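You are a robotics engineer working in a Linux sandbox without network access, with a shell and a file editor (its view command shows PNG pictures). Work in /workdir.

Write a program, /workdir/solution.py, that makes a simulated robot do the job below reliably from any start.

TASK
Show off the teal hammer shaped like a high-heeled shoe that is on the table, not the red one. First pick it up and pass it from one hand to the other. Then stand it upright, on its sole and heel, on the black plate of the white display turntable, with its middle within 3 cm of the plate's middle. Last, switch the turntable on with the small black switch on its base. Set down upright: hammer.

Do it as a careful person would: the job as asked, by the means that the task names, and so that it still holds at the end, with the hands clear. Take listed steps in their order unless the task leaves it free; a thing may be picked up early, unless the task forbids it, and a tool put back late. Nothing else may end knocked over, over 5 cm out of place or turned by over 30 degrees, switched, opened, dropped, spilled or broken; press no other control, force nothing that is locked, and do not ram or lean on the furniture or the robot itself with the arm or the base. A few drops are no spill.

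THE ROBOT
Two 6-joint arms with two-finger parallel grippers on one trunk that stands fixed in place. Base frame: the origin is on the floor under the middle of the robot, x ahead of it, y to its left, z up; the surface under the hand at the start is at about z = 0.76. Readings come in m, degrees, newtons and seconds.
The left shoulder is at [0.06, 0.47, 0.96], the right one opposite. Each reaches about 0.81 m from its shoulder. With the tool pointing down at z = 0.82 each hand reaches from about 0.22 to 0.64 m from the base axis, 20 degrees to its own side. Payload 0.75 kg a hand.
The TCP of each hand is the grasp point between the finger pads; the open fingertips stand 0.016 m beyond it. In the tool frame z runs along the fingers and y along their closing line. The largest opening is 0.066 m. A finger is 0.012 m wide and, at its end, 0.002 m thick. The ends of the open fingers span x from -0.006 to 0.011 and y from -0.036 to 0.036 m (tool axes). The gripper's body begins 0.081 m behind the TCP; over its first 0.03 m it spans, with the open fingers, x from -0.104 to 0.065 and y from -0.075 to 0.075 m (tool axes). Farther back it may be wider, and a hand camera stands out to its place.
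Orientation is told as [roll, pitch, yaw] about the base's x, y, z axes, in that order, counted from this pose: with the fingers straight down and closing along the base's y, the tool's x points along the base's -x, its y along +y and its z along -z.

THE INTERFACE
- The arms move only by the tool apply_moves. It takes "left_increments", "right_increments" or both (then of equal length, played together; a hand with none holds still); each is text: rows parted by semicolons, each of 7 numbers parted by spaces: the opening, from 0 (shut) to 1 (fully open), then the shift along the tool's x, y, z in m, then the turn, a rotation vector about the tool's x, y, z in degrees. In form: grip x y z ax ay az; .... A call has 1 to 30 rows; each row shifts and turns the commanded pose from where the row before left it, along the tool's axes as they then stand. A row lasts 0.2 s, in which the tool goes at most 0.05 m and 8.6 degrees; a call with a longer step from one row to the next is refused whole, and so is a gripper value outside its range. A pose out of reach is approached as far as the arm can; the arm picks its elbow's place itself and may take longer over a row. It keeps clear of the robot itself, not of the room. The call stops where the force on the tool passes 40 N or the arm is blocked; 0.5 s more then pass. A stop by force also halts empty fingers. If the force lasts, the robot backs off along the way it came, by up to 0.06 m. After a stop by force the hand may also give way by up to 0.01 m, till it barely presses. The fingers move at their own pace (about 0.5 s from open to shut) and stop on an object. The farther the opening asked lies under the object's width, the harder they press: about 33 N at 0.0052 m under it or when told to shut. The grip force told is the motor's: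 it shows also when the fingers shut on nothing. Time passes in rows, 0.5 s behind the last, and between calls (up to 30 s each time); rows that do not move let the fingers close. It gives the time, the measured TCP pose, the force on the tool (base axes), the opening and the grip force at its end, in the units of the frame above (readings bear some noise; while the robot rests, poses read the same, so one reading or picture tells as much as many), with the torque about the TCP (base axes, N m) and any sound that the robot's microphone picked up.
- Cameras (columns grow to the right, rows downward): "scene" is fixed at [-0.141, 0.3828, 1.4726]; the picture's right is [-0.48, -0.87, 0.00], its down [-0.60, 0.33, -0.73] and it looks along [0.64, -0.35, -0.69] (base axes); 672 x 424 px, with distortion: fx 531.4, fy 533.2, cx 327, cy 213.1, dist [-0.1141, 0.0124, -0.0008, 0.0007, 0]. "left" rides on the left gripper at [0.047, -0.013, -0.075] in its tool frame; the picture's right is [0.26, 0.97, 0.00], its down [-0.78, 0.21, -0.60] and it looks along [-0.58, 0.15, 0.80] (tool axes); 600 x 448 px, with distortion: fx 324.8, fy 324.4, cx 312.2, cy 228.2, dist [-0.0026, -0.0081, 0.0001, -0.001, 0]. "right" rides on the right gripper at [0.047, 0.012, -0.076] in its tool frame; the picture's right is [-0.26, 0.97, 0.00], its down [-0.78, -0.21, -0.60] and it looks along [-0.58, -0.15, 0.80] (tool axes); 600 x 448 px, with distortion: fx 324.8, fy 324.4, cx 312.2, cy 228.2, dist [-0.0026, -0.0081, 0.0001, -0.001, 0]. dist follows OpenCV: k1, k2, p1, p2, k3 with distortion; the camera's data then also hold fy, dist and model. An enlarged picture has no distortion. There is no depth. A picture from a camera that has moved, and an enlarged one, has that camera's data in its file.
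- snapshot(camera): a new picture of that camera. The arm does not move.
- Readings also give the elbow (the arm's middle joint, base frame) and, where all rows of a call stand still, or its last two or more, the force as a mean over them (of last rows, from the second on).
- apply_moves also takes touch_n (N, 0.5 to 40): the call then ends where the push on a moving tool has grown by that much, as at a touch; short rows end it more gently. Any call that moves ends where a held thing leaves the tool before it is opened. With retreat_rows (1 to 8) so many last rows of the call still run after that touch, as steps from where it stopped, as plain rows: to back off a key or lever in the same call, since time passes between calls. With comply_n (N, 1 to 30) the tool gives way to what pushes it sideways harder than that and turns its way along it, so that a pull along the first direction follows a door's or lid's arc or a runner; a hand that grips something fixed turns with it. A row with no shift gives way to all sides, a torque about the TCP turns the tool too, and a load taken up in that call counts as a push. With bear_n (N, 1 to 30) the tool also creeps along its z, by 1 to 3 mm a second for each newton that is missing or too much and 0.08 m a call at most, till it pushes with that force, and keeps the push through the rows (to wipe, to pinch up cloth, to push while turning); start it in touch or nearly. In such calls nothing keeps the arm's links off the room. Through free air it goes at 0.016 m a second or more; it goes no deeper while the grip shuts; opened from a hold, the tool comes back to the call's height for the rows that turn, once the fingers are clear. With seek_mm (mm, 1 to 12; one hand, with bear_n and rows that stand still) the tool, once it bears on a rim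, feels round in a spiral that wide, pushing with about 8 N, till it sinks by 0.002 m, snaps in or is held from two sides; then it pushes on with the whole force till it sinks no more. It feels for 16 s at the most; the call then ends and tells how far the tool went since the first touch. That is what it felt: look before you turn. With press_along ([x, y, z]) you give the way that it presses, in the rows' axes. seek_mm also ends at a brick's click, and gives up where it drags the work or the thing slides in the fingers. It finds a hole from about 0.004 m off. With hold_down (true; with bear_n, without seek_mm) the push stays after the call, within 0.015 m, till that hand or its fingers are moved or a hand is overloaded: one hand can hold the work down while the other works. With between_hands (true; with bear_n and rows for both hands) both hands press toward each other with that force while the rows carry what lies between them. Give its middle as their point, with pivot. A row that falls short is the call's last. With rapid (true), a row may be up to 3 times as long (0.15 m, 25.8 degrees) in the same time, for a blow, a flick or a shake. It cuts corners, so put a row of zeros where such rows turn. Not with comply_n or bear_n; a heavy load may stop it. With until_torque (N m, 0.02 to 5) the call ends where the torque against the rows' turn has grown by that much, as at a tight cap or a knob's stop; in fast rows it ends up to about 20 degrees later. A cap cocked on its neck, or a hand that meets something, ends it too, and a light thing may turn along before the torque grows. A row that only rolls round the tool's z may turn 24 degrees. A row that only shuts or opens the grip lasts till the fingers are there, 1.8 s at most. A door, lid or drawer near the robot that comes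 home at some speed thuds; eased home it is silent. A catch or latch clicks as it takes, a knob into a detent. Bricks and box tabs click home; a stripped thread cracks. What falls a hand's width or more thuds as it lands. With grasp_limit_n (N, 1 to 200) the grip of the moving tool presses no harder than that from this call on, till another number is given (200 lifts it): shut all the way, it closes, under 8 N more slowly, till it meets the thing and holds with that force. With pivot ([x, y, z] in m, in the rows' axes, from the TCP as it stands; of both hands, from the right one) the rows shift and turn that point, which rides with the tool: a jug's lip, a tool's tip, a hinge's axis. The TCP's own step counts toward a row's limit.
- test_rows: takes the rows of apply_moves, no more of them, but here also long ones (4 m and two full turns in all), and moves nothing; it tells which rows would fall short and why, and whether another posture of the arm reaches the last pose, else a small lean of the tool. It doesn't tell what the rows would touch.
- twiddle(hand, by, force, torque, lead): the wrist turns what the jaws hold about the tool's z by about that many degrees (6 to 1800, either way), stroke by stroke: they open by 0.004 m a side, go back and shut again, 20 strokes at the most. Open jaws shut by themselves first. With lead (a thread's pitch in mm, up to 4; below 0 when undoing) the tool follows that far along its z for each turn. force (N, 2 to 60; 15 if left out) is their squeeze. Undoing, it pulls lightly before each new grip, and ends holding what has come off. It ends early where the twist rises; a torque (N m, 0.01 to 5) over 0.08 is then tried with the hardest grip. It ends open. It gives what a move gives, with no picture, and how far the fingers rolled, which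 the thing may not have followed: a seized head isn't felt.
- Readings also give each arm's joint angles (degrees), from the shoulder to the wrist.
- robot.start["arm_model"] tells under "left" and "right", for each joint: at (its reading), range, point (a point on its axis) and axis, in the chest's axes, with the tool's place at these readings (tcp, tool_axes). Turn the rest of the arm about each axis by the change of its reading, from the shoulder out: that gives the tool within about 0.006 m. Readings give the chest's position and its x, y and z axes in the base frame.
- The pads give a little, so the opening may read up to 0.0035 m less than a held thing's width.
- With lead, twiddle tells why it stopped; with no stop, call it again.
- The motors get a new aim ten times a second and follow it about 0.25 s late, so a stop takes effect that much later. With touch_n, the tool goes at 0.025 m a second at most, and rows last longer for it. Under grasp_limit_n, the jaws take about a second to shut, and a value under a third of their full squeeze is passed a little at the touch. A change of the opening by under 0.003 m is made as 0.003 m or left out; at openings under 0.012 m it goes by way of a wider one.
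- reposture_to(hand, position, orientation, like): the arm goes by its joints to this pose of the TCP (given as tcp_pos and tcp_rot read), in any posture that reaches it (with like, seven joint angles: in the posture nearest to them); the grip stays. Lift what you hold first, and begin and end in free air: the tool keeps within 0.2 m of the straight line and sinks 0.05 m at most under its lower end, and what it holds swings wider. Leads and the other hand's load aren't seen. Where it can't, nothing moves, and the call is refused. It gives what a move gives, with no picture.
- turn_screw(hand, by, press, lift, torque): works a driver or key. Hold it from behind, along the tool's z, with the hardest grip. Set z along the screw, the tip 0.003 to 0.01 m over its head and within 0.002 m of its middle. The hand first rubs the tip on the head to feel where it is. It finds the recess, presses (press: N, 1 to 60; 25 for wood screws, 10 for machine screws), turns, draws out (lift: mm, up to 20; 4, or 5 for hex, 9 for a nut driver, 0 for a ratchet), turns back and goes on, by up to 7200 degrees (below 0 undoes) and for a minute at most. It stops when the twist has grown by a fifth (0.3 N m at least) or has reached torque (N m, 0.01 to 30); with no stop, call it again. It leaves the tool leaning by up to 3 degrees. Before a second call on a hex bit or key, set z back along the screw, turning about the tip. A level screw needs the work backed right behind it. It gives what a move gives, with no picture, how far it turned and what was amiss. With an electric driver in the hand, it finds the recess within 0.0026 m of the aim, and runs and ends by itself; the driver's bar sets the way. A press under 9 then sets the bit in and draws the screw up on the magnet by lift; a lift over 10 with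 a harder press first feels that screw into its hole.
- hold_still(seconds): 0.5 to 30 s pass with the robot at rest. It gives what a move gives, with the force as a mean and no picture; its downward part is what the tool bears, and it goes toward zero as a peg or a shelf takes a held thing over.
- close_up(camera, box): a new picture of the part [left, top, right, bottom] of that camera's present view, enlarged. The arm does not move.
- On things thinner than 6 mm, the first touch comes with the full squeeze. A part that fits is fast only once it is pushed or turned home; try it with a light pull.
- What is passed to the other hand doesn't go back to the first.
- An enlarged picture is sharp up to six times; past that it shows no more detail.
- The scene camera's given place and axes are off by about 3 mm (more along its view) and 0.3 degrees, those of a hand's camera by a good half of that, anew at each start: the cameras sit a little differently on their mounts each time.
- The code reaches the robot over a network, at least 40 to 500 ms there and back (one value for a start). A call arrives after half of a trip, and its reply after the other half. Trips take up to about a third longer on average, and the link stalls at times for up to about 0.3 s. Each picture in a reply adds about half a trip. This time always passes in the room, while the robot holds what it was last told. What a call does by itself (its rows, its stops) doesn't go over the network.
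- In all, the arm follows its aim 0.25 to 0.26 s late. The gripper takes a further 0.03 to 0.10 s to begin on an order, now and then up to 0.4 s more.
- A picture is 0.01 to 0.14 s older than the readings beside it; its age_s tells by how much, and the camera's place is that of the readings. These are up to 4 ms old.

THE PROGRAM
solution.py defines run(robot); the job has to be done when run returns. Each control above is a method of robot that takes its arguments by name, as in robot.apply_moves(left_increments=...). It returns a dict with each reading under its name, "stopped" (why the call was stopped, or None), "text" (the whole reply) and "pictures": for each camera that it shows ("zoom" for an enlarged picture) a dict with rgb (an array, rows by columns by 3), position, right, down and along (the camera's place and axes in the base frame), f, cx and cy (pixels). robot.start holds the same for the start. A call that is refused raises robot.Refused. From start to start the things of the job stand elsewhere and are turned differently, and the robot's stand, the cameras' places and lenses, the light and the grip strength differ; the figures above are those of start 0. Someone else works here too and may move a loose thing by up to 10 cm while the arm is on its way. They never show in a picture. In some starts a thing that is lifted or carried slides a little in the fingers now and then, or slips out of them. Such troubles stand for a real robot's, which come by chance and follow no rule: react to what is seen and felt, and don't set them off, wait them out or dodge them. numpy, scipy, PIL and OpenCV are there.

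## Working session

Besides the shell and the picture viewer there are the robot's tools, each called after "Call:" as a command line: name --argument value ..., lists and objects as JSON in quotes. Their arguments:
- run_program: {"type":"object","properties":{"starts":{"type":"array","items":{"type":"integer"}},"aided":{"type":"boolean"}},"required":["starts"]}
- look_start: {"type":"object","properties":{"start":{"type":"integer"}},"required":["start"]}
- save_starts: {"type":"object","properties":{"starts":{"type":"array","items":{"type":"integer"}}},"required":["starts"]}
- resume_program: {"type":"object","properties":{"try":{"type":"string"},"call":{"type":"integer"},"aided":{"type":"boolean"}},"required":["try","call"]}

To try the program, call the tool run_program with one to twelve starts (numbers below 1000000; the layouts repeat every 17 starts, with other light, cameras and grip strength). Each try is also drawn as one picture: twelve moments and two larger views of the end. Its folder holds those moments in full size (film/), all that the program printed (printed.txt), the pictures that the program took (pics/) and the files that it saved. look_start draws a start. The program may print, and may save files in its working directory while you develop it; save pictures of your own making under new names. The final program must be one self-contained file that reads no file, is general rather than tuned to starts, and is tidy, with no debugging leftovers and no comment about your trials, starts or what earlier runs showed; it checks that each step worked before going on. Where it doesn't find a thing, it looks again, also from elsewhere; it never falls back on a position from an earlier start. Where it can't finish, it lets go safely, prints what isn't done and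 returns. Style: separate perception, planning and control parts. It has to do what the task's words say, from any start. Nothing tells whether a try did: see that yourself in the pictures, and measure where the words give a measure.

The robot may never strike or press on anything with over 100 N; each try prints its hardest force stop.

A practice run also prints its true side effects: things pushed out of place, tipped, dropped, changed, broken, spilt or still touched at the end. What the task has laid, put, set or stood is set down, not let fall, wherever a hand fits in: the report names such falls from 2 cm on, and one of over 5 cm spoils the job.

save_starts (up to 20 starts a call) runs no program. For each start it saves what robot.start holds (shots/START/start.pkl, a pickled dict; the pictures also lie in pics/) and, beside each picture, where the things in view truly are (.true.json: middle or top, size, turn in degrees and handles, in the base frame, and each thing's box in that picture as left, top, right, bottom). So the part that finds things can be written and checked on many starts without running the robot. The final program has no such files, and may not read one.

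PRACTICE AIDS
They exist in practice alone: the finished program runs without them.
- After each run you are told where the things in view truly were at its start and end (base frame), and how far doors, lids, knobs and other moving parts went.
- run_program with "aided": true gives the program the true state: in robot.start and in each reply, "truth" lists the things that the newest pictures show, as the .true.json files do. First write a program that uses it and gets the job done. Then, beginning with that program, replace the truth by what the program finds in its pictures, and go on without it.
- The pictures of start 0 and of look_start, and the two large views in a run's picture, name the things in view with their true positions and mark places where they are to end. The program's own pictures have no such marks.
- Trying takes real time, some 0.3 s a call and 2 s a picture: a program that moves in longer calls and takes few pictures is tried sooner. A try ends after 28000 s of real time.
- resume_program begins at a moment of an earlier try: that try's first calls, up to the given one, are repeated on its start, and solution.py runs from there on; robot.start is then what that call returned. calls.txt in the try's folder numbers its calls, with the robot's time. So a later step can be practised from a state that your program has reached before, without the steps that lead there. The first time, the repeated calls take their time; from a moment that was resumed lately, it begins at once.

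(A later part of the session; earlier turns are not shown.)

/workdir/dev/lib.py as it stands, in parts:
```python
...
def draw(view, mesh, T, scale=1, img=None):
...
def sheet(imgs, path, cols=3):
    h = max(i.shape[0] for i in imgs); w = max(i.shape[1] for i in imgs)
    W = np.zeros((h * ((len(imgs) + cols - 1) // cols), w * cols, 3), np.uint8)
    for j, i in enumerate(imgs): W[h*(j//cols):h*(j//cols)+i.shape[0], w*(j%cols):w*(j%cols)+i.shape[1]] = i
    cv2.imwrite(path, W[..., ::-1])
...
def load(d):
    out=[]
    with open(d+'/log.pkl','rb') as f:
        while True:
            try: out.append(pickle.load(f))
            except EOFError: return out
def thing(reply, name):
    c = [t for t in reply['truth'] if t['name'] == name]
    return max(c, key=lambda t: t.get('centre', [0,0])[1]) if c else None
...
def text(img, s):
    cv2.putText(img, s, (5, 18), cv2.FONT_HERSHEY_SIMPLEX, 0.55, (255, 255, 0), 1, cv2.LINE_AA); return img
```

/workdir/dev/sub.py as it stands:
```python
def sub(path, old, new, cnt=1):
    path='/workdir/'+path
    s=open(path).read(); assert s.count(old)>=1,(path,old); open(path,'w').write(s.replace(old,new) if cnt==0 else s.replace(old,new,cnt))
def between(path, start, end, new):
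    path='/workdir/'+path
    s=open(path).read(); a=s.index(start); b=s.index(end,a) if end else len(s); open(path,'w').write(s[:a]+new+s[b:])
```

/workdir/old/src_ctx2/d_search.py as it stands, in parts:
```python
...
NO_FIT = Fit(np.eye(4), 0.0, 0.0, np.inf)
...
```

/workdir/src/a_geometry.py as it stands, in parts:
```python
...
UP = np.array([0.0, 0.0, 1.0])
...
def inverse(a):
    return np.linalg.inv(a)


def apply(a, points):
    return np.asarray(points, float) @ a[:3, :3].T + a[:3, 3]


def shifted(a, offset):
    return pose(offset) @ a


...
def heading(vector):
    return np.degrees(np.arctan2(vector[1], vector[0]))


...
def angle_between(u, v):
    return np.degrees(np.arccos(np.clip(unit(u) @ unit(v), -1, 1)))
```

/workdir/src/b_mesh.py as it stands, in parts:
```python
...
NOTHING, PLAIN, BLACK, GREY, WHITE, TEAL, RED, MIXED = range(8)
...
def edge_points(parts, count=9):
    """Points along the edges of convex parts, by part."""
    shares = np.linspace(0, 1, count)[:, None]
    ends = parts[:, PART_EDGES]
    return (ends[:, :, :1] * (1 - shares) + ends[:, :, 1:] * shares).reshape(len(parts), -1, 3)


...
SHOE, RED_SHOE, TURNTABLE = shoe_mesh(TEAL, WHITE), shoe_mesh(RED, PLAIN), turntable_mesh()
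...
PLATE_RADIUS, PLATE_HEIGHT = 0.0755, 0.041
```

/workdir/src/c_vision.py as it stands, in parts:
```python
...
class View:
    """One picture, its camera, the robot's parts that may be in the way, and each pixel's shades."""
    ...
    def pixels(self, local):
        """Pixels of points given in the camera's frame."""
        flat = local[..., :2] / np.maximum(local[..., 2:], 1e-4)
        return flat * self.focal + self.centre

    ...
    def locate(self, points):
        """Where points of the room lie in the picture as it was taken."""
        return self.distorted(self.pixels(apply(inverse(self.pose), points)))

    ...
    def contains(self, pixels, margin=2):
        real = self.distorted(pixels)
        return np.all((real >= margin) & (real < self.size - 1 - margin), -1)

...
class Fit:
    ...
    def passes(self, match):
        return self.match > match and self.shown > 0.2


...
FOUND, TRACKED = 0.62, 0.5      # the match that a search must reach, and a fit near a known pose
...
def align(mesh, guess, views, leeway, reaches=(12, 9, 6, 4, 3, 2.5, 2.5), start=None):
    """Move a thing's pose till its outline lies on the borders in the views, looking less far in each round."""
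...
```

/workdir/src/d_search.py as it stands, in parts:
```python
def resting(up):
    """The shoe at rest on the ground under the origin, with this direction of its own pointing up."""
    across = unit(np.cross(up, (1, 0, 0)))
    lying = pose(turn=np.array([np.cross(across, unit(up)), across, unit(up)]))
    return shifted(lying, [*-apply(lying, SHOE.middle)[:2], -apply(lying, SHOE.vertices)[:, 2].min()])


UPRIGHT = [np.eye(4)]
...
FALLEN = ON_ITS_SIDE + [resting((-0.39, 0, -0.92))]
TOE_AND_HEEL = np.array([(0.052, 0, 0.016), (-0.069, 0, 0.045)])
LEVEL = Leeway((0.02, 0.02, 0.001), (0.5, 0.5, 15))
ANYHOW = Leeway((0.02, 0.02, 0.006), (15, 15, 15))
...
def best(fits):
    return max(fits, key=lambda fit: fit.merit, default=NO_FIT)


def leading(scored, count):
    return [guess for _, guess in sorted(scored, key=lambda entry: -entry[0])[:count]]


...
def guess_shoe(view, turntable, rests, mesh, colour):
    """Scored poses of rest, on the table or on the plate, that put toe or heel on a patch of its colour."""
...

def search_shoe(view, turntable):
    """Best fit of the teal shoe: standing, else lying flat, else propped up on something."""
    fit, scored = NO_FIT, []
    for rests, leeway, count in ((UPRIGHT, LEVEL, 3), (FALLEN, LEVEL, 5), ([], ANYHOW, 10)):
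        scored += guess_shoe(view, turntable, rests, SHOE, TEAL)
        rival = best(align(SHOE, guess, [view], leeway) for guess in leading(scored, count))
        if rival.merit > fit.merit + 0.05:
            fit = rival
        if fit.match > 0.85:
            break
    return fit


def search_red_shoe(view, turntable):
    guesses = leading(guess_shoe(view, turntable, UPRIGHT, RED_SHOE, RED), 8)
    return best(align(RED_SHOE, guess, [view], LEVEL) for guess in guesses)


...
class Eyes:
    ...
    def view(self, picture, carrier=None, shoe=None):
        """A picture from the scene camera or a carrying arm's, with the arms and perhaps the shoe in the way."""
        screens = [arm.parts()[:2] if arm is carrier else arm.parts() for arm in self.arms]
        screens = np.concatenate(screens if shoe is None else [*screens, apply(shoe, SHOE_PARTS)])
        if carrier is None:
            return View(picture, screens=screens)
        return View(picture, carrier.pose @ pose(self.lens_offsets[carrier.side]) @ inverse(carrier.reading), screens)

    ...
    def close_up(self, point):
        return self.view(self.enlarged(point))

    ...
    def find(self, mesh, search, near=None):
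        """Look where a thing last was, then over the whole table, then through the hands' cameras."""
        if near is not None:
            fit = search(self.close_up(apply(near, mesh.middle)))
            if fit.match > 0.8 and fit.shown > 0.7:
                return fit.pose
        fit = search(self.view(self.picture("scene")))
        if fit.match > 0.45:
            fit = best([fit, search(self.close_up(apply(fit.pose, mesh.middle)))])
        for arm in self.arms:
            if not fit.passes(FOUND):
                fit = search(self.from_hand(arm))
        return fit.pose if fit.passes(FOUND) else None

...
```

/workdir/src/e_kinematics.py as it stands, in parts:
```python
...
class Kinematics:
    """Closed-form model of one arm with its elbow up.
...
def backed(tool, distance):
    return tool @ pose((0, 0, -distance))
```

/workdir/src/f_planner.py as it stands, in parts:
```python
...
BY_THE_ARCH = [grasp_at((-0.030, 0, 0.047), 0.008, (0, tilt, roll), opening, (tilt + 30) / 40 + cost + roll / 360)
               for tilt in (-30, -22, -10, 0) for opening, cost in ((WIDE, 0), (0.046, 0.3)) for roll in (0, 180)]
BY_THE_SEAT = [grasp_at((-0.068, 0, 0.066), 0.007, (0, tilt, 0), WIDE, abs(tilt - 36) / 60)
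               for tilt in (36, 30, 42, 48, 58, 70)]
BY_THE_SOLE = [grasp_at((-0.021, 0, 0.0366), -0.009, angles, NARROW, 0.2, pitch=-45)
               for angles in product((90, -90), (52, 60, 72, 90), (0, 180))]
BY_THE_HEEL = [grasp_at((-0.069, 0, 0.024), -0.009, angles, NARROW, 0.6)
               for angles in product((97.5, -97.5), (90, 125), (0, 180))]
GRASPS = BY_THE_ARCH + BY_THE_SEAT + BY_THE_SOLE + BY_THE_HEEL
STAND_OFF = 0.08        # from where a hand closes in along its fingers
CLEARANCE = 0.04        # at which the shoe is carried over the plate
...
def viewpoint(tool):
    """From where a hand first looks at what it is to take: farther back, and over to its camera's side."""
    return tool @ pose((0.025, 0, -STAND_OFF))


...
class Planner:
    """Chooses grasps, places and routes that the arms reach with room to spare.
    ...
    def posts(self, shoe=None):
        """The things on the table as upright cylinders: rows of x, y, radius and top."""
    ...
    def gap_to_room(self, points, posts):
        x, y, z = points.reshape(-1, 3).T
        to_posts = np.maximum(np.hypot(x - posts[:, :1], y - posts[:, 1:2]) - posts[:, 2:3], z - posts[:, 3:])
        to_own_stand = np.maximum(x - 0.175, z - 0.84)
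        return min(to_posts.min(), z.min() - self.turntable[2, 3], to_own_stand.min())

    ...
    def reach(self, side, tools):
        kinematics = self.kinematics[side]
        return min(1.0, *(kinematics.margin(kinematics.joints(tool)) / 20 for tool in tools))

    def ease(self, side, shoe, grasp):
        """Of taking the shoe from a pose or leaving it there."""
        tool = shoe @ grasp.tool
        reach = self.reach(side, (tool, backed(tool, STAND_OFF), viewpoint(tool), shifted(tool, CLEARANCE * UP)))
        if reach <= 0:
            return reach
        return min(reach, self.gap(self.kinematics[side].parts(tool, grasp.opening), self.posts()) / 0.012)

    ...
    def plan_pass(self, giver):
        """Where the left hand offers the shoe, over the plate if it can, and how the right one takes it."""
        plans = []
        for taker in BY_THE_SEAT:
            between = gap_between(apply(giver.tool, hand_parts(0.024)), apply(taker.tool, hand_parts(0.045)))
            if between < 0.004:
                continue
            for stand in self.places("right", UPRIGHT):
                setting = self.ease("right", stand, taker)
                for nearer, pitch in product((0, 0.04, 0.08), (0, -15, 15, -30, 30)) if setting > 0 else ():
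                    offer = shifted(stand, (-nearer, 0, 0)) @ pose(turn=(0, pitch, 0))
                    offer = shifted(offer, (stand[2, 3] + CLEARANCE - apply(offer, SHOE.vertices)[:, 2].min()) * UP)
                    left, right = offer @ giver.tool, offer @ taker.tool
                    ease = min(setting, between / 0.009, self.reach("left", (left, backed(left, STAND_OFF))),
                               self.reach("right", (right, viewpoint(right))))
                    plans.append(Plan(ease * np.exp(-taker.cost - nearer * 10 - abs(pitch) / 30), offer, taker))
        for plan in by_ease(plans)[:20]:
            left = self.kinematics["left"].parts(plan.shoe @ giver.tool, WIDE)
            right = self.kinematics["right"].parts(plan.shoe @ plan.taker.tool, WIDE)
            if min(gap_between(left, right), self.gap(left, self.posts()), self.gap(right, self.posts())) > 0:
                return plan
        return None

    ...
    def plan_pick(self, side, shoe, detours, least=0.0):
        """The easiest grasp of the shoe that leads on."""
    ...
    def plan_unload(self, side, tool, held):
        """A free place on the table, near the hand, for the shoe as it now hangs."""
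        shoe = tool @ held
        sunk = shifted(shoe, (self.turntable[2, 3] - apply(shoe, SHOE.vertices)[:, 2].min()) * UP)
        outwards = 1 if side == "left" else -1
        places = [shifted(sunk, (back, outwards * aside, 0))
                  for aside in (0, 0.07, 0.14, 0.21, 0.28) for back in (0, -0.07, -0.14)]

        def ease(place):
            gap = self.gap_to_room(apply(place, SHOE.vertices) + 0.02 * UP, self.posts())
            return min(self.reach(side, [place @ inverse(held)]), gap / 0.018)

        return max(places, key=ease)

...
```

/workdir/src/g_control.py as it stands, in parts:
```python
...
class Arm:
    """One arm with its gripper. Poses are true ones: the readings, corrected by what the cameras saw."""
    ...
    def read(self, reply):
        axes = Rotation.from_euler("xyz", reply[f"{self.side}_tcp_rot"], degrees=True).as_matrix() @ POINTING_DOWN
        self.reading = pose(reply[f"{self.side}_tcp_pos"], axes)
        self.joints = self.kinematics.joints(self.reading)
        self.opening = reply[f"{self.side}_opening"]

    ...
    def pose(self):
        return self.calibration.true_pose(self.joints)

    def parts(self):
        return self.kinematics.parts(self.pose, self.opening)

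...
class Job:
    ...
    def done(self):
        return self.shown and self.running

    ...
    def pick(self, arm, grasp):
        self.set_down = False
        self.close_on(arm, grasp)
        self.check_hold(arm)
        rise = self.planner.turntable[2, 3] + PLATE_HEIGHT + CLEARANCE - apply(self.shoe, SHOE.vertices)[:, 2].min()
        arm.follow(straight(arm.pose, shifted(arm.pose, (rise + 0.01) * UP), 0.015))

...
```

```bash
cd /workdir; python3 - <<'E'
exec(open('dev/lib.py').read())
L=load('runs/024_start1')
for k in (371,373):
    print(L[k][1], L[k][2]); print(L[k][3]['text'][:700]); print()
L=load('runs/024_start11')
for k in (94,96):
    print(L[k][1], str(L[k][2])[:600]); print(L[k][3]['text'][:500]); print()
E
grep -l "has left" runs/*/notes.txt runs/*/printed.txt
```

```text
apply_moves {'left_increments': '0.00000 0.00000 0.00000 0.00000 -0.00000 0.00000 0.00000; 0.00000 0.00000 0.00000 0.00000 -0.00000 -0.00000 -0.00000'}
time: 490.3
left_tcp_pos: [0.4476, 0.3363, 0.7995]
left_tcp_rot: [0.5, 11.8, -170.7]
left_wrist_force: [-8.8, 3.7, 5.0]
left_mean force: [-10.95, 4.1, 4.9]
left_wrist_torque: [0.07, 0.09, 0.01]
left_opening: 0.0248
left_grip_force: 28.7
left_joint angles: [21.8, 22.4, 0.0, 114.7, -10.4, 32.9, -140.8]
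left_elbow: [0.2172, 0.4068, 1.2149]
right_tcp_pos: [0.2808, -0.2987, 1.0447]
right_tcp_rot: [0.5, 1.6, -0.5]
right_wrist_force: [1.4, 1.5, 0.7]
right_mean force: [1.72, 1.04, -0.21]
right_wrist_torque: [-0.01, -0.03, -0.02]
right_opening: 0.066
right_grip_force: 0.1
right_joint angles: [36.8, -14.3, 0.0, 108.4, 1.4, 86.9, 37.2]
right_elbow: [0.0469, -0.4797, 1.2652]
left joints allow a turn abo

apply_moves {'left_increments': '0.00000 0.00620 0.00141 -0.02195 -0.52997 0.76108 -0.09620; 0.00000 0.00264 0.00002 -0.01276 0.01825 0.01169 -0.00746; 0.00000 0.00264 0.00001 -0.01276 0.01753 0.01096 -0.00798; 0.00000 0.00264 0.00001 -0.01276 0.01684 0.01029 -0.00850; 0.00000 0.00264 0.00001 -0.01276 0.01617 0.00966 -0.00899; 0.00000 0.00263 0.00001 -0.01276 0.01552 0.00907 -0.00948; 0.00000 0.00263 0.00001 -0.01276 0.01487 0.00851 -0.00994'}
time: 492.9
left_tcp_pos: [0.4448, 0.337, 0.872]
left_tcp_rot: [-0.1, 10.7, -170.7]
left_wrist_force: [0.2, -0.4, -0.3]
left_wrist_torque: [-0.01, -0.13, -0.08]
left_opening: 0.0
left_grip_force: 22.4
left_joint angles: [21.8, 13.5, 0.0, 111.0, -7.8, 46.6, -144.0]
left_elbow: [0.1789, 0.422, 1.2381]
right_tcp_pos: [0.2808, -0.2987, 1.0448]
right_tcp_rot: [0.6, 1.6, -0.5]
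right_wrist_force: [2.8, 1.5, 3.1]
right_wrist_torque: [-0.23, 0.28, 0.0]
right_opening: 0.066
right_grip_force: 0.1
right_joint angles: [36.8, -14.3, 0.0, 108.4, 1.4, 86.9, 37.2]
right_elbow: [0.0469, -0.4797, 1.2652]
left joints allow a turn about the tool's z of: [30.0, -320.0]
chest position: [0.0001, 0.0, 0.96]
chest ax

apply_moves {'left_increments': '0.00000 0.00000 0.00000 -0.00000 -0.00000 0.00000 -0.00000; 0.00000 0.00000 0.00000 0.00000 0.00000 -0.00000 0.00000'}
time: 161.2
left_tcp_pos: [0.4823, 0.3598, 0.7878]
left_tcp_rot: [-9.2, 19.4, 67.6]
left_wrist_force: [2.9, 1.6, 8.0]
left_mean force: [-2.3, 1.24, 5.79]
left_wrist_torque: [0.07, 0.4, -0.26]
left_opening: 0.0056
left_grip_force: 22.9
left_joint angles: [5.1, 31.3, 0.0, 103.5, 30.2, 45.9, 52.8]
left_elbow: [0.266, 0.452, 1.185]
right_tcp_pos: [0.2794, -0.309, 1.0432]
right_tcp_rot: [-2.0, -1.8, 0.1]
right_wrist_force: [-0.8, -0.1, 0.2]
right_mean force: [0.24, 0.23, 0.07]
right_wrist_torque: [-0

apply_moves {'left_increments': '0.00000 0.00707 -0.00846 -0.02309 1.16412 -0.28729 0.58713; 0.00000 0.00442 -0.00360 -0.01294 0.22669 -0.00320 0.10896; 0.00000 0.00455 -0.00198 -0.01213 0.01464 0.05339 0.02576; 0.00000 0.00456 -0.00198 -0.01213 0.01307 0.05277 0.02715; 0.00000 0.00456 -0.00198 -0.01212 0.01152 0.05200 0.02851; 0.00000 0.00457 -0.00197 -0.01212 0.00999 0.05110 0.02983; 0.00000 0.00458 -0.00197 -0.01211 0.00849 0.05009 0.03112'}
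time: 164.4
left_tcp_pos: [0.4817, 0.3581, 0.8735]
left_tcp_rot: [-8.7, 20.2, 67.3]
left_wrist_force: [0.5, 0.6, -1.1]
left_wrist_torque: [-0.04, -0.07, 0.0]
left_opening: 0.0
left_grip_force: 17.8
left_joint angles: [5.1, 21.8, 0.0, 99.9, 25.9, 58.5, 60.2]
left_elbow: [0.2259, 0.4549, 1.2162]
right_tcp_pos: [0.2794, -0.309, 1.0432]
right_tcp_rot: [-2.0, -1.8, 0.1]
right_wrist_force: [0.1, -0.5, 0.1]
right_wrist_torque: [0.02, 0.0, 0.01]
right_opening: 0.066
right_grip_force: 0.1
right_joint ang

runs/024_start1/notes.txt
runs/024_start11/notes.txt
```

```bash
cd /workdir; python3 - <<'E'
exec(open('dev/lib.py').read())
L=load('runs/024_start1'); r=L[373][3]; print(r['stopped'], '|', r['text'][700:]); print([k for k in r if 'sound' in k])
L=load('runs/024_start11'); r=L[96][3]; print(r['stopped'], '|', r['text'][700:])
E
python3 dev/sum.py 024 | grep -o "024_start[0-9]*\|[0-9]*:slid[lr]\[[^]]*\]" | tr '\n' ' '
```

```text
stopped in row 7 (left hand): the held thing left the tool; the commanded pose is now the measured one | es: [[1.0, 0.0, 0.0], [0.0, 1.0, 0.0], [0.0, 0.0, 1.0]]
stopped in row 7 (left hand): the held thing left the tool; the commanded pose is now the measured one
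[]
stopped in row 7 (left hand): the held thing left the tool; the commanded pose is now the measured one | s: [[1.0, 0.0, 0.0], [0.0, 1.0, 0.0], [0.0, 0.0, 1.0]]
stopped in row 7 (left hand): the held thing left the tool; the commanded pose is now the measured one
024_start1 024_start10 024_start11 024_start12 024_start4 024_start6 024_start7 024_start8 
```

```bash
cd /workdir; for r in 012 013 014 015 016 017 019 021; do python3 dev/sum.py $r | grep slid | cut -c1-220; done; ls runs | cut -d_ -f1 | uniq -c | tr '\n' ' '
```

```text
012_start1 7:PICK-l 21:(shoe 0.60) 21:PASS 23:slidl[3, 1, 18] 24:PASS 34:(shoe 0.60) 34:!the shoe is no longer where it was! 36:PASS 51:(shoe 0.61) 51:!the shoe is no longer where it was! 53:PASS 66:(shoe 0.57) 66:!the s
012_start4 3:(tt 0.13) 7:PICK-l 21:PASS 27:(shoe 0.17) 27:!the shoe is no longer where it was! 29:PASS 34:(shoe 0.11) 34:!the shoe is no longer where it was! 36:PASS 43:(shoe 0.28) 43:!the shoe is no longer where it was!
013_start9 7:PICK-l 20:slidl[-2, 0, 13] 20:PASS 37:PUT-r 60:SWITCH 77:END
019_start2 7:PICK-l 9:(shoe 0.31) 9:!the shoe isn't seen where it was! 17:PICK-l 29:PASS 58:PICK-l 71:PUT-l 77:(shoe 0.06) 91:PICK-l 103:PUT-l 122:PICK-l 135:PASS 152:PUT-r 160:(shoe 0.64) 160:slidr[-6, 0, 2] 174:SWITCH 
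021_start205 7:PICK-l 9:(shoe 0.25) 9:!the shoe isn't seen where it was! 17:PICK-l 29:slidl[1, 0, 6] 29:PASS 46:PUT-r 70:SWITCH 87:END
      1 002       6 003       1 004       2 005       1 006       1 007       1 008       1 010       1 011       6 012       8 013       4 014       4 015       5 016       5 017       5 018       4 019       6 020      12 021      12 022       6 023       8 024 
```

```bash
cd /workdir; cat > dev/cases.py <<'E'
exec(open('/workdir/dev/lib.py').read())
import re
def cases():
    """(name, view pictures, turntable, truth) for every close-up taken in a search after a drop"""
    out=[]
    for d in sorted(glob.glob('/workdir/runs/0[12][0-9]_*')):
        if d.split('/')[-1][:3] not in ('018','019','020','023','024'): continue
        L=load(d); N=open(d+'/notes.txt').read().splitlines()
        tt=None; seen={}
        class R: start=L[0][3]
        arms=[Arm(R,'left'),Arm(R,'right')]; arms[0].other,arms[1].other=arms[1],arms[0]
        for l in N:
            if 'FOUND tt' in l and 'None' not in l:
                v=[float(x) for g in re.findall(r'\[([^\]]*)\]',l)[:2] for x in g.split()]
                tt=pose(v[:3],Rotation.from_euler('xyz',v[3:],degrees=True).as_matrix())
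            if 'FOUND shoe' in l:
                n=int(l.split()[0]); t=thing(L[n][3],'shoe hammer')
                if t is None or t['centre'][1]<-0.05: continue
                key=(tuple(np.round(t['centre'],2)),t['tilt'])
                seen[key]=seen.get(key,0)+1
                if seen[key]>3 or (t['tilt']<3 and n<8): continue
                k=max(j for j in range(n+1) if L[j][1]=='close_up')
                m=max([j for j in range(k+1) if L[j][1] in('apply_moves','start')])
                for a in arms: a.read(L[m][3])
                out.append(dict(name=d.split('/')[-1]+':%d'%k, picture=L[k][3]['pictures']['zoom'], screens=np.concatenate([a.parts() for a in arms]), tt=tt, truth=t, first=seen[key]==1))
    return out
if __name__=='__main__':
    C=cases(); pickle.dump(C,open('/workdir/dev/cases.pkl','wb')); print(len(C))
    odd=[c for c in C if c['first'] and c['truth']['tilt'] not in (0,86)]
    sheet([text(cv2.resize(c['picture']['rgb'],(448,283)),c['name']+' t%d y%d'%(c['truth']['tilt'],c['truth']['yaw'])) for c in odd],'/workdir/dev/o.png',3); print(len(odd))
E
python3 dev/cases.py
```

```text
126
12
```

View /workdir/dev/o.png

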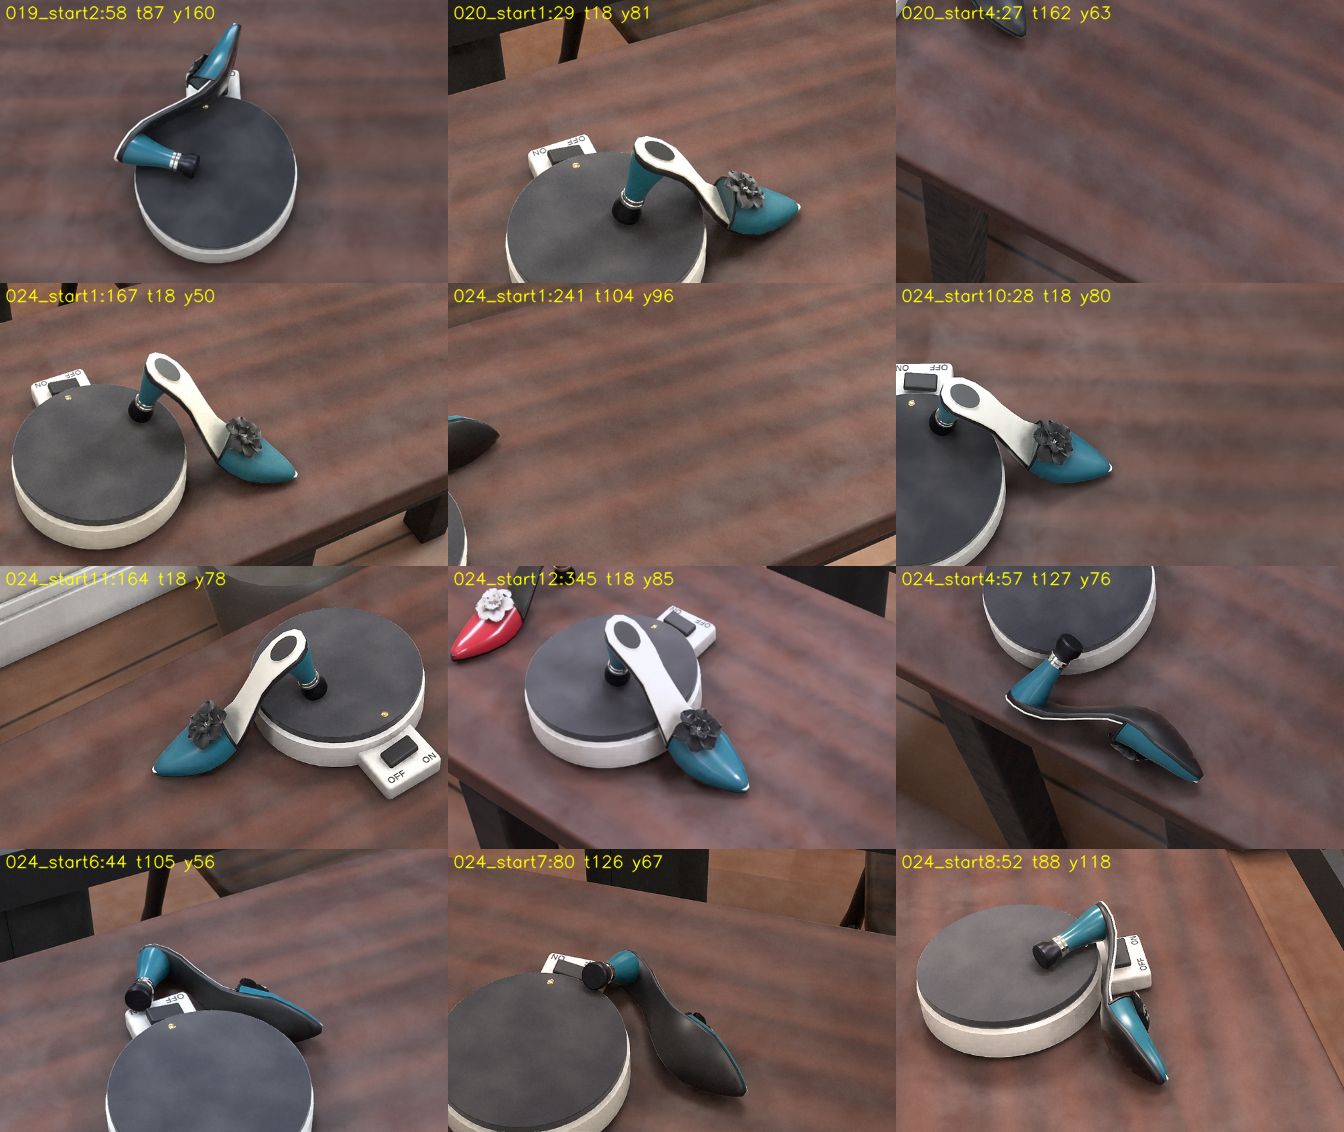

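```bash
cd /workdir; python3 - <<'E'
exec(open('dev/sub.py').read())
sub('dev/cases.py', """                out.append(dict(name""", """                js=[j for j in range(m+1,n+1) if L[j][1]=='snapshot' and L[j][2].get('camera')=='scene']
                for j in js[-1:]: out.append(dict(name=d.split('/')[-1]+':%ds'%j, picture=L[j][3]['pictures']['scene'], screens=np.concatenate([a.parts() for a in arms]), tt=tt, truth=t, first=False))
                v=View(L[k][3]['pictures']['zoom'])
                if not v.contains(v.pixels(apply(inverse(v.pose),t['centre'])),60): continue
                out.append(dict(name""")
E
python3 dev/cases.py; cat > dev/t_cases.py <<'E'
exec(open('/workdir/dev/lib.py').read())
import sys,time,multiprocessing as mp
C=pickle.load(open('/workdir/dev/cases.pkl','rb'))
def one(c):
    cv2.setNumThreads(1)
    v=View(c['picture'],screens=c['screens']); t0=time.process_time(); f=search_shoe(v,c['tt']); t=c['truth']
    d=apply(f.pose,SHOE.middle)-t['centre']; dy=(heading(f.pose[:3,0])-t['yaw']+180)%360-180; dt=angle_between(f.pose[:3,2],UP)-t['tilt']
    return c['name'],t['tilt'],f.match,f.shown,d,dy,dt,time.process_time()-t0,f.pose
if __name__=='__main__':
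    with mp.Pool(os.cpu_count()) as p: R=p.map(one,C,1)
    pickle.dump(R,open('/workdir/dev/res.pkl','wb')); good=0
    for n,tl,m,sh,d,dy,dt,tm,_ in R:
        ok=np.linalg.norm(d)<0.014 and abs(dy)<6 and abs(dt)<6 and m>0.62; good+=ok
        if not ok or (len(sys.argv)>1 and tl not in (0,86)): print('%-18s t%3d m %.2f sh %.2f d %s dy %4.0f dt %4.0f %.1fs %s'%(n,tl,m,sh,(d*1000).round(),dy,dt,tm,'' if ok else 'BAD'))
    print(good,len(R),'time',np.mean([r[7] for r in R]).round(2),max(r[7] for r in R))
E
nproc; OMP_NUM_THREADS=1 OPENBLAS_NUM_THREADS=1 python3 dev/t_cases.py
```

```text
155
10
2
019_start2:58      t 87 m 0.37 sh 0.47 d [-118.   21.  -24.] dy -159 dt  -87 1.4s BAD
020_start1:28s     t 18 m 0.92 sh 1.00 d [-17.   2. -20.] dy   -1 dt   -0 1.4s BAD
020_start1:29      t 18 m 0.71 sh 1.00 d [-16.   3. -18.] dy   -2 dt   -1 1.9s BAD
020_start1:36s     t 18 m 0.91 sh 1.00 d [-17.   2. -20.] dy   -2 dt    0 1.4s BAD
020_start1:37      t 18 m 0.63 sh 1.00 d [-16.   4. -20.] dy   -4 dt   -1 1.9s BAD
020_start1:44s     t 18 m 0.92 sh 1.00 d [-17.   2. -20.] dy   -2 dt   -0 1.3s BAD
020_start1:45      t 18 m 0.58 sh 1.00 d [-17.   5. -21.] dy   -5 dt   -2 1.8s BAD
020_start4:28s     t162 m 0.50 sh 1.00 d [-101.  -95.   -4.] dy  147 dt   -5 0.8s BAD
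020_start4:36s     t162 m 0.45 sh 1.00 d [-102.  -94.   -4.] dy  146 dt   -5 0.7s BAD
020_start4:45s     t162 m 0.49 sh 1.00 d [-102.  -95.   -4.] dy  146 dt   -5 0.7s BAD
024_start1:166s    t 18 m 0.96 sh 1.00 d [  9. -13.  16.] dy    2 dt    3 1.2s BAD
024_start1:167     t 18 m 0.76 sh 1.00 d [-16.   3. -18.] dy   -4 dt   -3 1.3s BAD
024_start1:181s    t 18 m 0.96 sh 1.00 d [ 10. -13.  17.] dy    2 dt    3 1.2s BAD
024_start1:182     t 18 m 0.99 sh 1.00 d [ 5. -9. 10.] dy    1 dt    2 1.2s BAD
024_start1:242s    t104 m 0.34 sh 1.00 d [-104.  -49.   12.] dy -112 dt -104 1.2s BAD
024_start1:248s    t104 m 0.33 sh 1.00 d [-113.  -50.  -15.] dy   72 dt   53 1.2s BAD
024_start1:254s    t104 m 0.46 sh 1.00 d [-16.  -4.  -4.] dy  -22 dt  -12 1.2s BAD
024_start10:28     t 18 m 0.84 sh 1.00 d [ -7.   2. -17.] dy   -1 dt   -1 1.2s BAD
024_start10:34     t 18 m 0.88 sh 1.00 d [ -7.   2. -17.] dy   -1 dt   -1 1.3s BAD
024_start10:40     t 18 m 0.85 sh 1.00 d [ -7.   2. -17.] dy   -1 dt   -1 1.3s BAD
024_start11:163s   t 18 m 0.99 sh 1.00 d [ 13.  -1. -21.] dy    3 dt   -2 1.2s BAD
024_start11:164    t 18 m 0.85 sh 1.00 d [  9.   0. -17.] dy    3 dt   -2 1.5s BAD
024_start11:163s   t 18 m 0.99 sh 1.00 d [ 13.  -1. -21.] dy    3 dt   -2 1.2s BAD
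024_start11:170    t 18 m 0.83 sh 1.00 d [ 10.   0. -18.] dy    2 dt   -2 1.4s BAD
024_start11:163s   t 18 m 0.99 sh 1.00 d [ 13.  -1. -21.] dy    3 dt   -2 1.2s BAD
024_start11:176    t 18 m 0.84 sh 1.00 d [  9.   0. -17.] dy    3 dt   -2 1.3s BAD
024_start12:344s   t 18 m 0.88 sh 1.00 d [ -9. -23. -22.] dy   -8 dt   -5 0.8s BAD
024_start12:345    t 18 m 0.63 sh 1.00 d [ -8. -20. -22.] dy   -6 dt   -4 1.3s BAD
024_start4:56s     t127 m 0.50 sh 1.00 d [-72. -48.  31.] dy  100 dt   30 1.1s BAD
024_start4:57      t127 m 0.36 sh 1.00 d [-20.   7.  -9.] dy    8 dt   20 1.3s BAD
024_start4:64s     t127 m 0.60 sh 1.00 d [-69. -70.  31.] dy  119 dt   28 1.1s BAD
024_start4:77s     t127 m 0.62 sh 1.00 d [-30.   4. -10.] dy   13 dt   26 1.1s BAD
024_start4:78      t127 m 0.42 sh 1.00 d [-19.   6.  -9.] dy    8 dt   19 1.2s BAD
024_start6:43s     t105 m 0.73 sh 1.00 d [-5.  3.  1.] dy   -4 dt   -7 1.2s BAD
024_start6:43s     t105 m 0.73 sh 1.00 d [-5.  3.  1.] dy   -4 dt   -7 1.2s BAD
024_start6:43s     t105 m 0.73 sh 1.00 d [-5.  3.  1.] dy   -4 dt   -7 1.2s BAD
024_start7:79s     t126 m 0.25 sh 1.00 d [-99. -71.  22.] dy  128 dt -126 0.8s BAD
024_start7:80      t126 m 0.40 sh 0.53 d [34. 85. -5.] dy  144 dt   31 1.4s BAD
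024_start7:86s     t126 m 0.49 sh 1.00 d [-30.  -5.   7.] dy   -6 dt  -36 1.3s BAD
024_start7:87      t126 m 0.32 sh 1.00 d [-29.  -7.   7.] dy   -9 dt  -32 1.4s BAD
024_start7:93s     t126 m 0.31 sh 1.00 d [-117.  -71.   -5.] dy  127 dt   30 0.9s BAD
024_start7:92      t126 m 0.31 sh 0.88 d [-60.  17.  -5.] dy  -34 dt   31 1.5s BAD
024_start8:51s     t 88 m 0.54 sh 1.00 d [  3. -39. -13.] dy   -9 dt    0 1.2s BAD
024_start8:52      t 88 m 0.42 sh 1.00 d [  1. -39. -13.] dy   -9 dt   -1 1.4s BAD
024_start8:59s     t 88 m 0.58 sh 1.00 d [  2. -38. -12.] dy  -11 dt   -2 1.2s BAD
024_start8:60      t 88 m 0.42 sh 1.00 d [  1. -39. -13.] dy   -9 dt   -1 1.3s BAD
024_start8:68s     t 88 m 0.60 sh 1.00 d [  2. -41. -13.] dy   -8 dt   -4 1.2s BAD
024_start8:69      t 88 m 0.42 sh 1.00 d [  1. -39. -13.] dy   -9 dt   -1 1.3s BAD
107 155 time 0.71 1.9367617959999999
```

```bash
cd /workdir; python3 - <<'E'
exec(open('dev/sub.py').read())
sub('src/d_search.py', '''def resting(up):''', '''def lowest(shoe):
    return apply(shoe, SHOE.vertices)[:, 2].min()


def resting(up):''')
sub('src/d_search.py', "-apply(lying, SHOE.vertices)[:, 2].min()])", "-lowest(lying)])")
sub('src/d_search.py', "TOE_AND_HEEL =", """PROPPED = [resting(up) for side in (1, -1)                            # with one end on the turntable
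           for up in ((side * 0.31, 0, 0.95), (-0.2, side * 0.85, -0.5), (-0.3, side * 0.95, 0))]
TOE_AND_HEEL =""")
between('src/d_search.py', 'def search_shoe(', 'def search_red_shoe', '''def fit_shoe(view, guess, leeway):
    """Fit a guess, bring its lowest point back to the ground along the line of sight, and fit it again."""
    first = align(SHOE, guess, [view], leeway).pose
    sight = apply(first, SHOE.middle) - view.pose[:3, 3]
    return align(SHOE, shifted(first, sight * (lowest(guess) - lowest(first)) / sight[2]), [view], leeway)


def search_shoe(view, turntable):
    """Best fit of the teal shoe: standing, else lying flat, else propped up on something."""
    fit, scored = NO_FIT, []
    for rests, leeway, count in ((UPRIGHT, LEVEL, 3), (FALLEN, LEVEL, 5), (PROPPED, ANYHOW, 12)):
        scored += guess_shoe(view, turntable, rests, SHOE, TEAL)
        rival = best(fit_shoe(view, guess, leeway) for guess in leading(scored, count))
        if rival.merit > fit.merit + 0.05:
            fit = rival
        if fit.match > 0.85:
            break
    return fit


''')
sub('src/f_planner.py', "apply(offer, SHOE.vertices)[:, 2].min()", "lowest(offer)")
sub('src/f_planner.py', "apply(shoe, SHOE.vertices)[:, 2].min()", "lowest(shoe)")
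sub('src/g_control.py', "apply(self.shoe, SHOE.vertices)[:, 2].min()", "lowest(self.shoe)")
E
OMP_NUM_THREADS=1 OPENBLAS_NUM_THREADS=1 python3 dev/t_cases.py
```

```text
019_start2:58      t 87 m 0.75 sh 1.00 d [-16.  -5. -34.] dy   -1 dt   -3 3.6s BAD
020_start4:28s     t162 m 0.45 sh 1.00 d [-102.  -95.   -4.] dy  146 dt   -5 1.7s BAD
020_start4:36s     t162 m 0.44 sh 1.00 d [-102.  -94.   -4.] dy  146 dt   -5 1.8s BAD
020_start4:45s     t162 m 0.48 sh 1.00 d [-102.  -94.   -4.] dy  146 dt   -5 1.8s BAD
024_start7:79s     t126 m 0.96 sh 1.00 d [   2. -118.   55.] dy -161 dt    2 2.0s BAD
024_start7:86s     t126 m 0.96 sh 1.00 d [   3. -118.   53.] dy -161 dt    2 3.0s BAD
024_start7:93s     t126 m 0.93 sh 1.00 d [ -35. -130.    8.] dy -161 dt    1 2.1s BAD
148 155 time 1.42 4.75922139
```

```bash
cd /workdir; cat > dev/v_cases.py <<'E'
exec(open('/workdir/dev/lib.py').read())
import sys
C=pickle.load(open('/workdir/dev/cases.pkl','rb')); R=pickle.load(open('/workdir/dev/res.pkl','rb')); out=[]
for key in sys.argv[1:]:
    c,r=next((c,r) for c,r in zip(C,R) if c['name']==key)
    v=View(c['picture'],screens=c['screens'])
    if key.endswith('s'):
        im=draw(v,SHOE,r[-1],3); x,y=(v.locate(np.array(c['truth']['centre']))*3).astype(int); im=im[max(0,y-212):y+212,max(0,x-336):x+336]
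    else: im=draw(v,SHOE,r[-1])
    out.append(text(np.ascontiguousarray(im),key))
sheet(out,'/workdir/dev/o.png',2)
E
python3 dev/v_cases.py 019_start2:58 020_start4:28s 024_start7:79s 024_start7:80
```

```text
(no output)
```

View /workdir/dev/o.png

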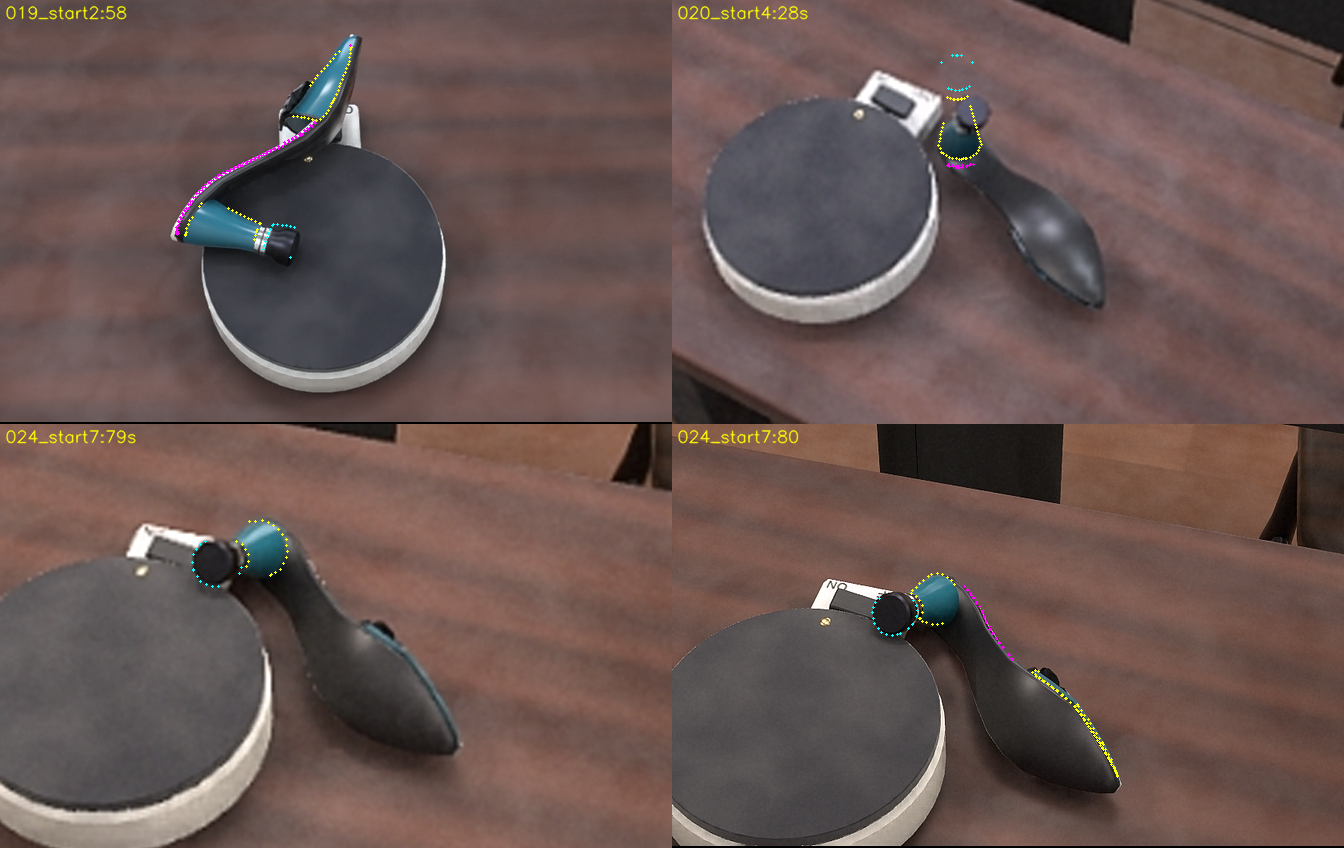

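```bash
cd /workdir; python3 - <<'E'
exec(open('dev/sub.py').read())
sub('src/d_search.py', '''def search_shoe(''', '''def runs_through(shoe, turntable):
    x, y, z = apply(inverse(turntable) @ shoe, SHOE.vertices).T
    return np.any(np.maximum(np.hypot(x, y) - PLATE_RADIUS, z - PLATE_HEIGHT) < -0.012)


def search_shoe(''')
sub('src/d_search.py', "        rival = best(fit_shoe(view, guess, leeway) for guess in leading(scored, count))\n", """        rivals = [fit_shoe(view, guess, leeway) for guess in leading(scored, count)]
        rival = best(rival for rival in rivals if not runs_through(rival.pose, turntable))
""")
E
OMP_NUM_THREADS=1 OPENBLAS_NUM_THREADS=1 python3 dev/t_cases.py
cat > dev/t_take.py <<'E'
exec(open('/workdir/dev/lib.py').read())
import time
C=pickle.load(open('/workdir/dev/cases.pkl','rb')); R=pickle.load(open('/workdir/dev/res.pkl','rb')); done=set()
for c,r in zip(C,R):
    run_=c['name'].split(':')[0]; key=(run_,c['truth']['tilt'],c['truth']['yaw'])
    if key in done or c['truth']['tilt'] in (0,86) or np.linalg.norm(r[4])>0.014: continue
    done.add(key)
    st=pickle.load(open('/workdir/runs/'+run_+'/log.pkl','rb'))[3]
    P=Planner({s:Kinematics(st,s) for s in('left','right')},np.array(st['pictures']['scene']['position'])); P.turntable=c['tt']; P.first_place=np.array([0.45,0.32]); t0=time.time()
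    for det in range(3):
        p=P.plan_pick('left',r[-1],det)
        if p: break
    es=[P.ease('left',r[-1],g) for g in GRASPS]
    print(c['name'],key[1:],'m %.2f'%r[2],None if p is None else (det,round(p.ease,2),[i for i,g in enumerate(GRASPS) if g is p.taker]),'best ease',round(max(es),2),int(np.argmax(es)),'%.1fs'%(time.time()-t0))
print(len(BY_THE_ARCH),len(BY_THE_SEAT),len(BY_THE_SOLE),len(BY_THE_HEEL))
E
python3 dev/t_take.py
```

```text
020_start4:28s     t162 m 0.45 sh 1.00 d [-102.  -95.   -4.] dy  146 dt   -5 1.8s BAD
020_start4:36s     t162 m 0.44 sh 1.00 d [-102.  -94.   -4.] dy  146 dt   -5 1.9s BAD
020_start4:45s     t162 m 0.48 sh 1.00 d [-102.  -94.   -4.] dy  146 dt   -5 1.8s BAD
024_start7:79s     t126 m 0.96 sh 1.00 d [   2. -118.   55.] dy -161 dt    2 2.1s BAD
024_start7:86s     t126 m 0.96 sh 1.00 d [   3. -118.   53.] dy -161 dt    2 3.3s BAD
024_start7:93s     t126 m 0.93 sh 1.00 d [ -35. -130.    8.] dy -161 dt    1 2.0s BAD
149 155 time 1.46 5.143502092
019_start2:58 (87, 160.0) m 0.73 (2, np.float64(0.82), [28]) best ease 1.0 28 10.1s
020_start1:28s (18, 81.0) m 0.97 (0, np.float64(1.0), [0]) best ease 1.0 0 0.4s
024_start1:166s (18, 50.0) m 0.99 (0, np.float64(0.3), [8]) best ease 0.67 12 0.2s
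024_start1:242s (104, 96.0) m 0.92 (1, np.float64(0.18), [24]) best ease 0.22 24 1.8s
024_start10:28 (18, 80.0) m 0.95 (0, np.float64(0.97), [0]) best ease 1.0 2 0.4s
024_start11:163s (18, 78.0) m 0.99 (0, np.float64(1.0), [0]) best ease 1.0 0 0.4s
024_start12:344s (18, 85.0) m 0.97 (0, np.float64(0.99), [0]) best ease 1.0 1 0.4s
024_start4:56s (127, 76.0) m 0.99 None best ease -0.1 44 0.0s
024_start6:43s (105, 56.0) m 0.92 None best ease -0.07 38 0.1s
024_start7:80 (126, 67.0) m 0.83 (1, np.float64(0.45), [26]) best ease 0.55 26 0.8s
024_start8:51s (88, 118.0) m 0.96 None best ease -0.06 8 0.1s
16 6 16 8
```

```bash
cd /workdir; python3 - <<'E'
exec(open('dev/sub.py').read())
sub('src/d_search.py', "            fit = best([fit, search(self.close_up(apply(fit.pose, mesh.middle)))])\n", """            closer = search(self.close_up(apply(fit.pose, mesh.middle)))
            fit = closer if closer.passes(FOUND) else fit
""")
E
sed -e 's/^C=pickle/GRASPS=GRASPS+[grasp_at((-0.021, 0, 0.0366), -0.009, angles, NARROW, 0.2, pitch=-45) for angles in product((90, -90), (105,120,135), (0, 180))]+[grasp_at((-0.069, 0, 0.024), -0.009, angles, NARROW, 0.6) for angles in product((97.5, -97.5), (72,108,145), (0, 180))]\nC=pickle/' dev/t_take.py > dev/t_take2.py; python3 dev/t_take2.py
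cat >> dev/t_take2.py <<'E'
for c,r in zip(C,R):
    if c['name'] in('024_start4:56s','024_start6:43s','024_start8:51s'):
        P.turntable=c['tt']; print(c['name'])
        for i,g in enumerate(GRASPS):
            tool=r[-1]@g.tool; re_=P.reach('left',(tool, backed(tool, STAND_OFF), viewpoint(tool), shifted(tool, CLEARANCE * UP)))
            if re_>0:
                pts=edge_points(P.kinematics['left'].parts(tool,g.opening))
                print('  ',i,round(re_,2),'tilt',round(angle_between(tool[:3,2],-UP)),'fingers %.4f body %.4f'%(P.gap_to_room(pts[:2],P.posts()),P.gap_to_room(pts[2:],P.posts())))
E
python3 dev/t_take2.py | sed -n '13,80p'
```

```text
019_start2:58 (87, 160.0) m 0.73 (1, np.float64(0.39), [58]) best ease 1.0 28 23.7s
020_start1:28s (18, 81.0) m 0.97 (0, np.float64(1.0), [0]) best ease 1.0 0 0.4s
024_start1:166s (18, 50.0) m 0.99 (0, np.float64(0.3), [8]) best ease 0.67 12 0.2s
024_start1:242s (104, 96.0) m 0.92 (1, np.float64(0.18), [24]) best ease 0.22 24 3.4s
024_start10:28 (18, 80.0) m 0.95 (0, np.float64(0.97), [0]) best ease 1.0 2 0.4s
024_start11:163s (18, 78.0) m 0.99 (0, np.float64(1.0), [0]) best ease 1.0 0 0.4s
024_start12:344s (18, 85.0) m 0.97 (0, np.float64(0.99), [0]) best ease 1.0 1 0.4s
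024_start4:56s (127, 76.0) m 0.99 (0, np.float64(0.03), [57]) best ease 0.09 57 0.4s
024_start6:43s (105, 56.0) m 0.92 None best ease -0.07 38 0.1s
024_start7:80 (126, 67.0) m 0.83 (1, np.float64(0.45), [26]) best ease 0.59 49 6.9s
024_start8:51s (88, 118.0) m 0.96 None best ease -0.06 8 0.1s
16 6 16 8
024_start4:56s
   56 0.02 tilt 43 fingers 0.0078 body 0.0365
   57 0.09 tilt 43 fingers 0.0078 body 0.0344
   62 0.31 tilt 89 fingers -0.0218 body -0.0719
   68 0.88 tilt 25 fingers -0.0010 body 0.0440
   69 0.4 tilt 25 fingers -0.0010 body 0.0432
024_start6:43s
   22 1.0 tilt 46 fingers -0.0115 body -0.0051
   23 1.0 tilt 46 fingers -0.0114 body 0.0265
   24 1.0 tilt 38 fingers -0.0112 body -0.0011
   25 1.0 tilt 38 fingers -0.0112 body 0.0396
   26 0.91 tilt 27 fingers -0.0107 body 0.0143
   27 0.92 tilt 27 fingers -0.0108 body 0.0487
   28 1.0 tilt 12 fingers -0.0101 body 0.0462
   29 1.0 tilt 12 fingers -0.0101 body 0.0589
   39 1.0 tilt 15 fingers -0.0111 body 0.0559
   46 1.0 tilt 13 fingers -0.0109 body 0.0417
   47 1.0 tilt 13 fingers -0.0109 body 0.0497
   48 1.0 tilt 25 fingers -0.0114 body 0.0214
   49 1.0 tilt 25 fingers -0.0114 body 0.0155
   50 0.37 tilt 39 fingers -0.0107 body -0.0008
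   51 0.58 tilt 39 fingers -0.0108 body -0.0151
   61 1.0 tilt 11 fingers -0.0120 body 0.0580
024_start6:43s
   22 1.0 tilt 46 fingers -0.0115 body -0.0051
   23 1.0 tilt 46 fingers -0.0114 body 0.0265
   24 1.0 tilt 38 fingers -0.0112 body -0.0011
   25 1.0 tilt 38 fingers -0.0112 body 0.0396
   26 0.91 tilt 27 fingers -0.0107 body 0.0143
   27 0.92 tilt 27 fingers -0.0108 body 0.0487
   28 1.0 tilt 12 fingers -0.0101 body 0.0462
   29 1.0 tilt 12 fingers -0.0101 body 0.0589
   39 1.0 tilt 15 fingers -0.0111 body 0.0559
   46 1.0 tilt 13 fingers -0.0109 body 0.0417
   47 1.0 tilt 13 fingers -0.0109 body 0.0497
   48 1.0 tilt 25 fingers -0.0114 body 0.0214
   49 1.0 tilt 25 fingers -0.0114 body 0.0155
   50 0.37 tilt 39 fingers -0.0107 body -0.0008
   51 0.58 tilt 39 fingers -0.0108 body -0.0151
   61 1.0 tilt 11 fingers -0.0120 body 0.0580
024_start6:43s
   22 1.0 tilt 46 fingers -0.0115 body -0.0051
   23 1.0 tilt 46 fingers -0.0114 body 0.0265
   24 1.0 tilt 38 fingers -0.0112 body -0.0011
   25 1.0 tilt 38 fingers -0.0112 body 0.0396
   26 0.91 tilt 27 fingers -0.0107 body 0.0143
   27 0.92 tilt 27 fingers -0.0108 body 0.0487
   28 1.0 tilt 12 fingers -0.0101 body 0.0462
   29 1.0 tilt 12 fingers -0.0101 body 0.0589
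   39 1.0 tilt 15 fingers -0.0111 body 0.0559
   46 1.0 tilt 13 fingers -0.0109 body 0.0417
   47 1.0 tilt 13 fingers -0.0109 body 0.0497
   48 1.0 tilt 25 fingers -0.0114 body 0.0214
   49 1.0 tilt 25 fingers -0.0114 body 0.0155
   50 0.37 tilt 39 fingers -0.0107 body -0.0008
   51 0.58 tilt 39 fingers -0.0108 body -0.0151
   61 1.0 tilt 11 fingers -0.0120 body 0.0580
024_start8:51s
   0 0.2 tilt 96 fingers -0.0429 body -0.0476
   1 0.22 tilt 96 fingers -0.0429 body -0.0476
   2 0.2 tilt 96 fingers -0.0333 body -0.0476
   3 0.22 tilt 96 fingers -0.0333 body -0.0476
   4 0.13 tilt 94 fingers -0.0405 body -0.0441
   5 0.17 tilt 94 fingers -0.0405 body -0.0441
   6 0.13 tilt 94 fingers -0.0309 body -0.0441
   7 0.17 tilt 94 fingers -0.0309 body -0.0441
   9 0.02 tilt 91 fingers -0.0364 body -0.0383
   11 0.02 tilt 91 fingers -0.0268 body -0.0383
```

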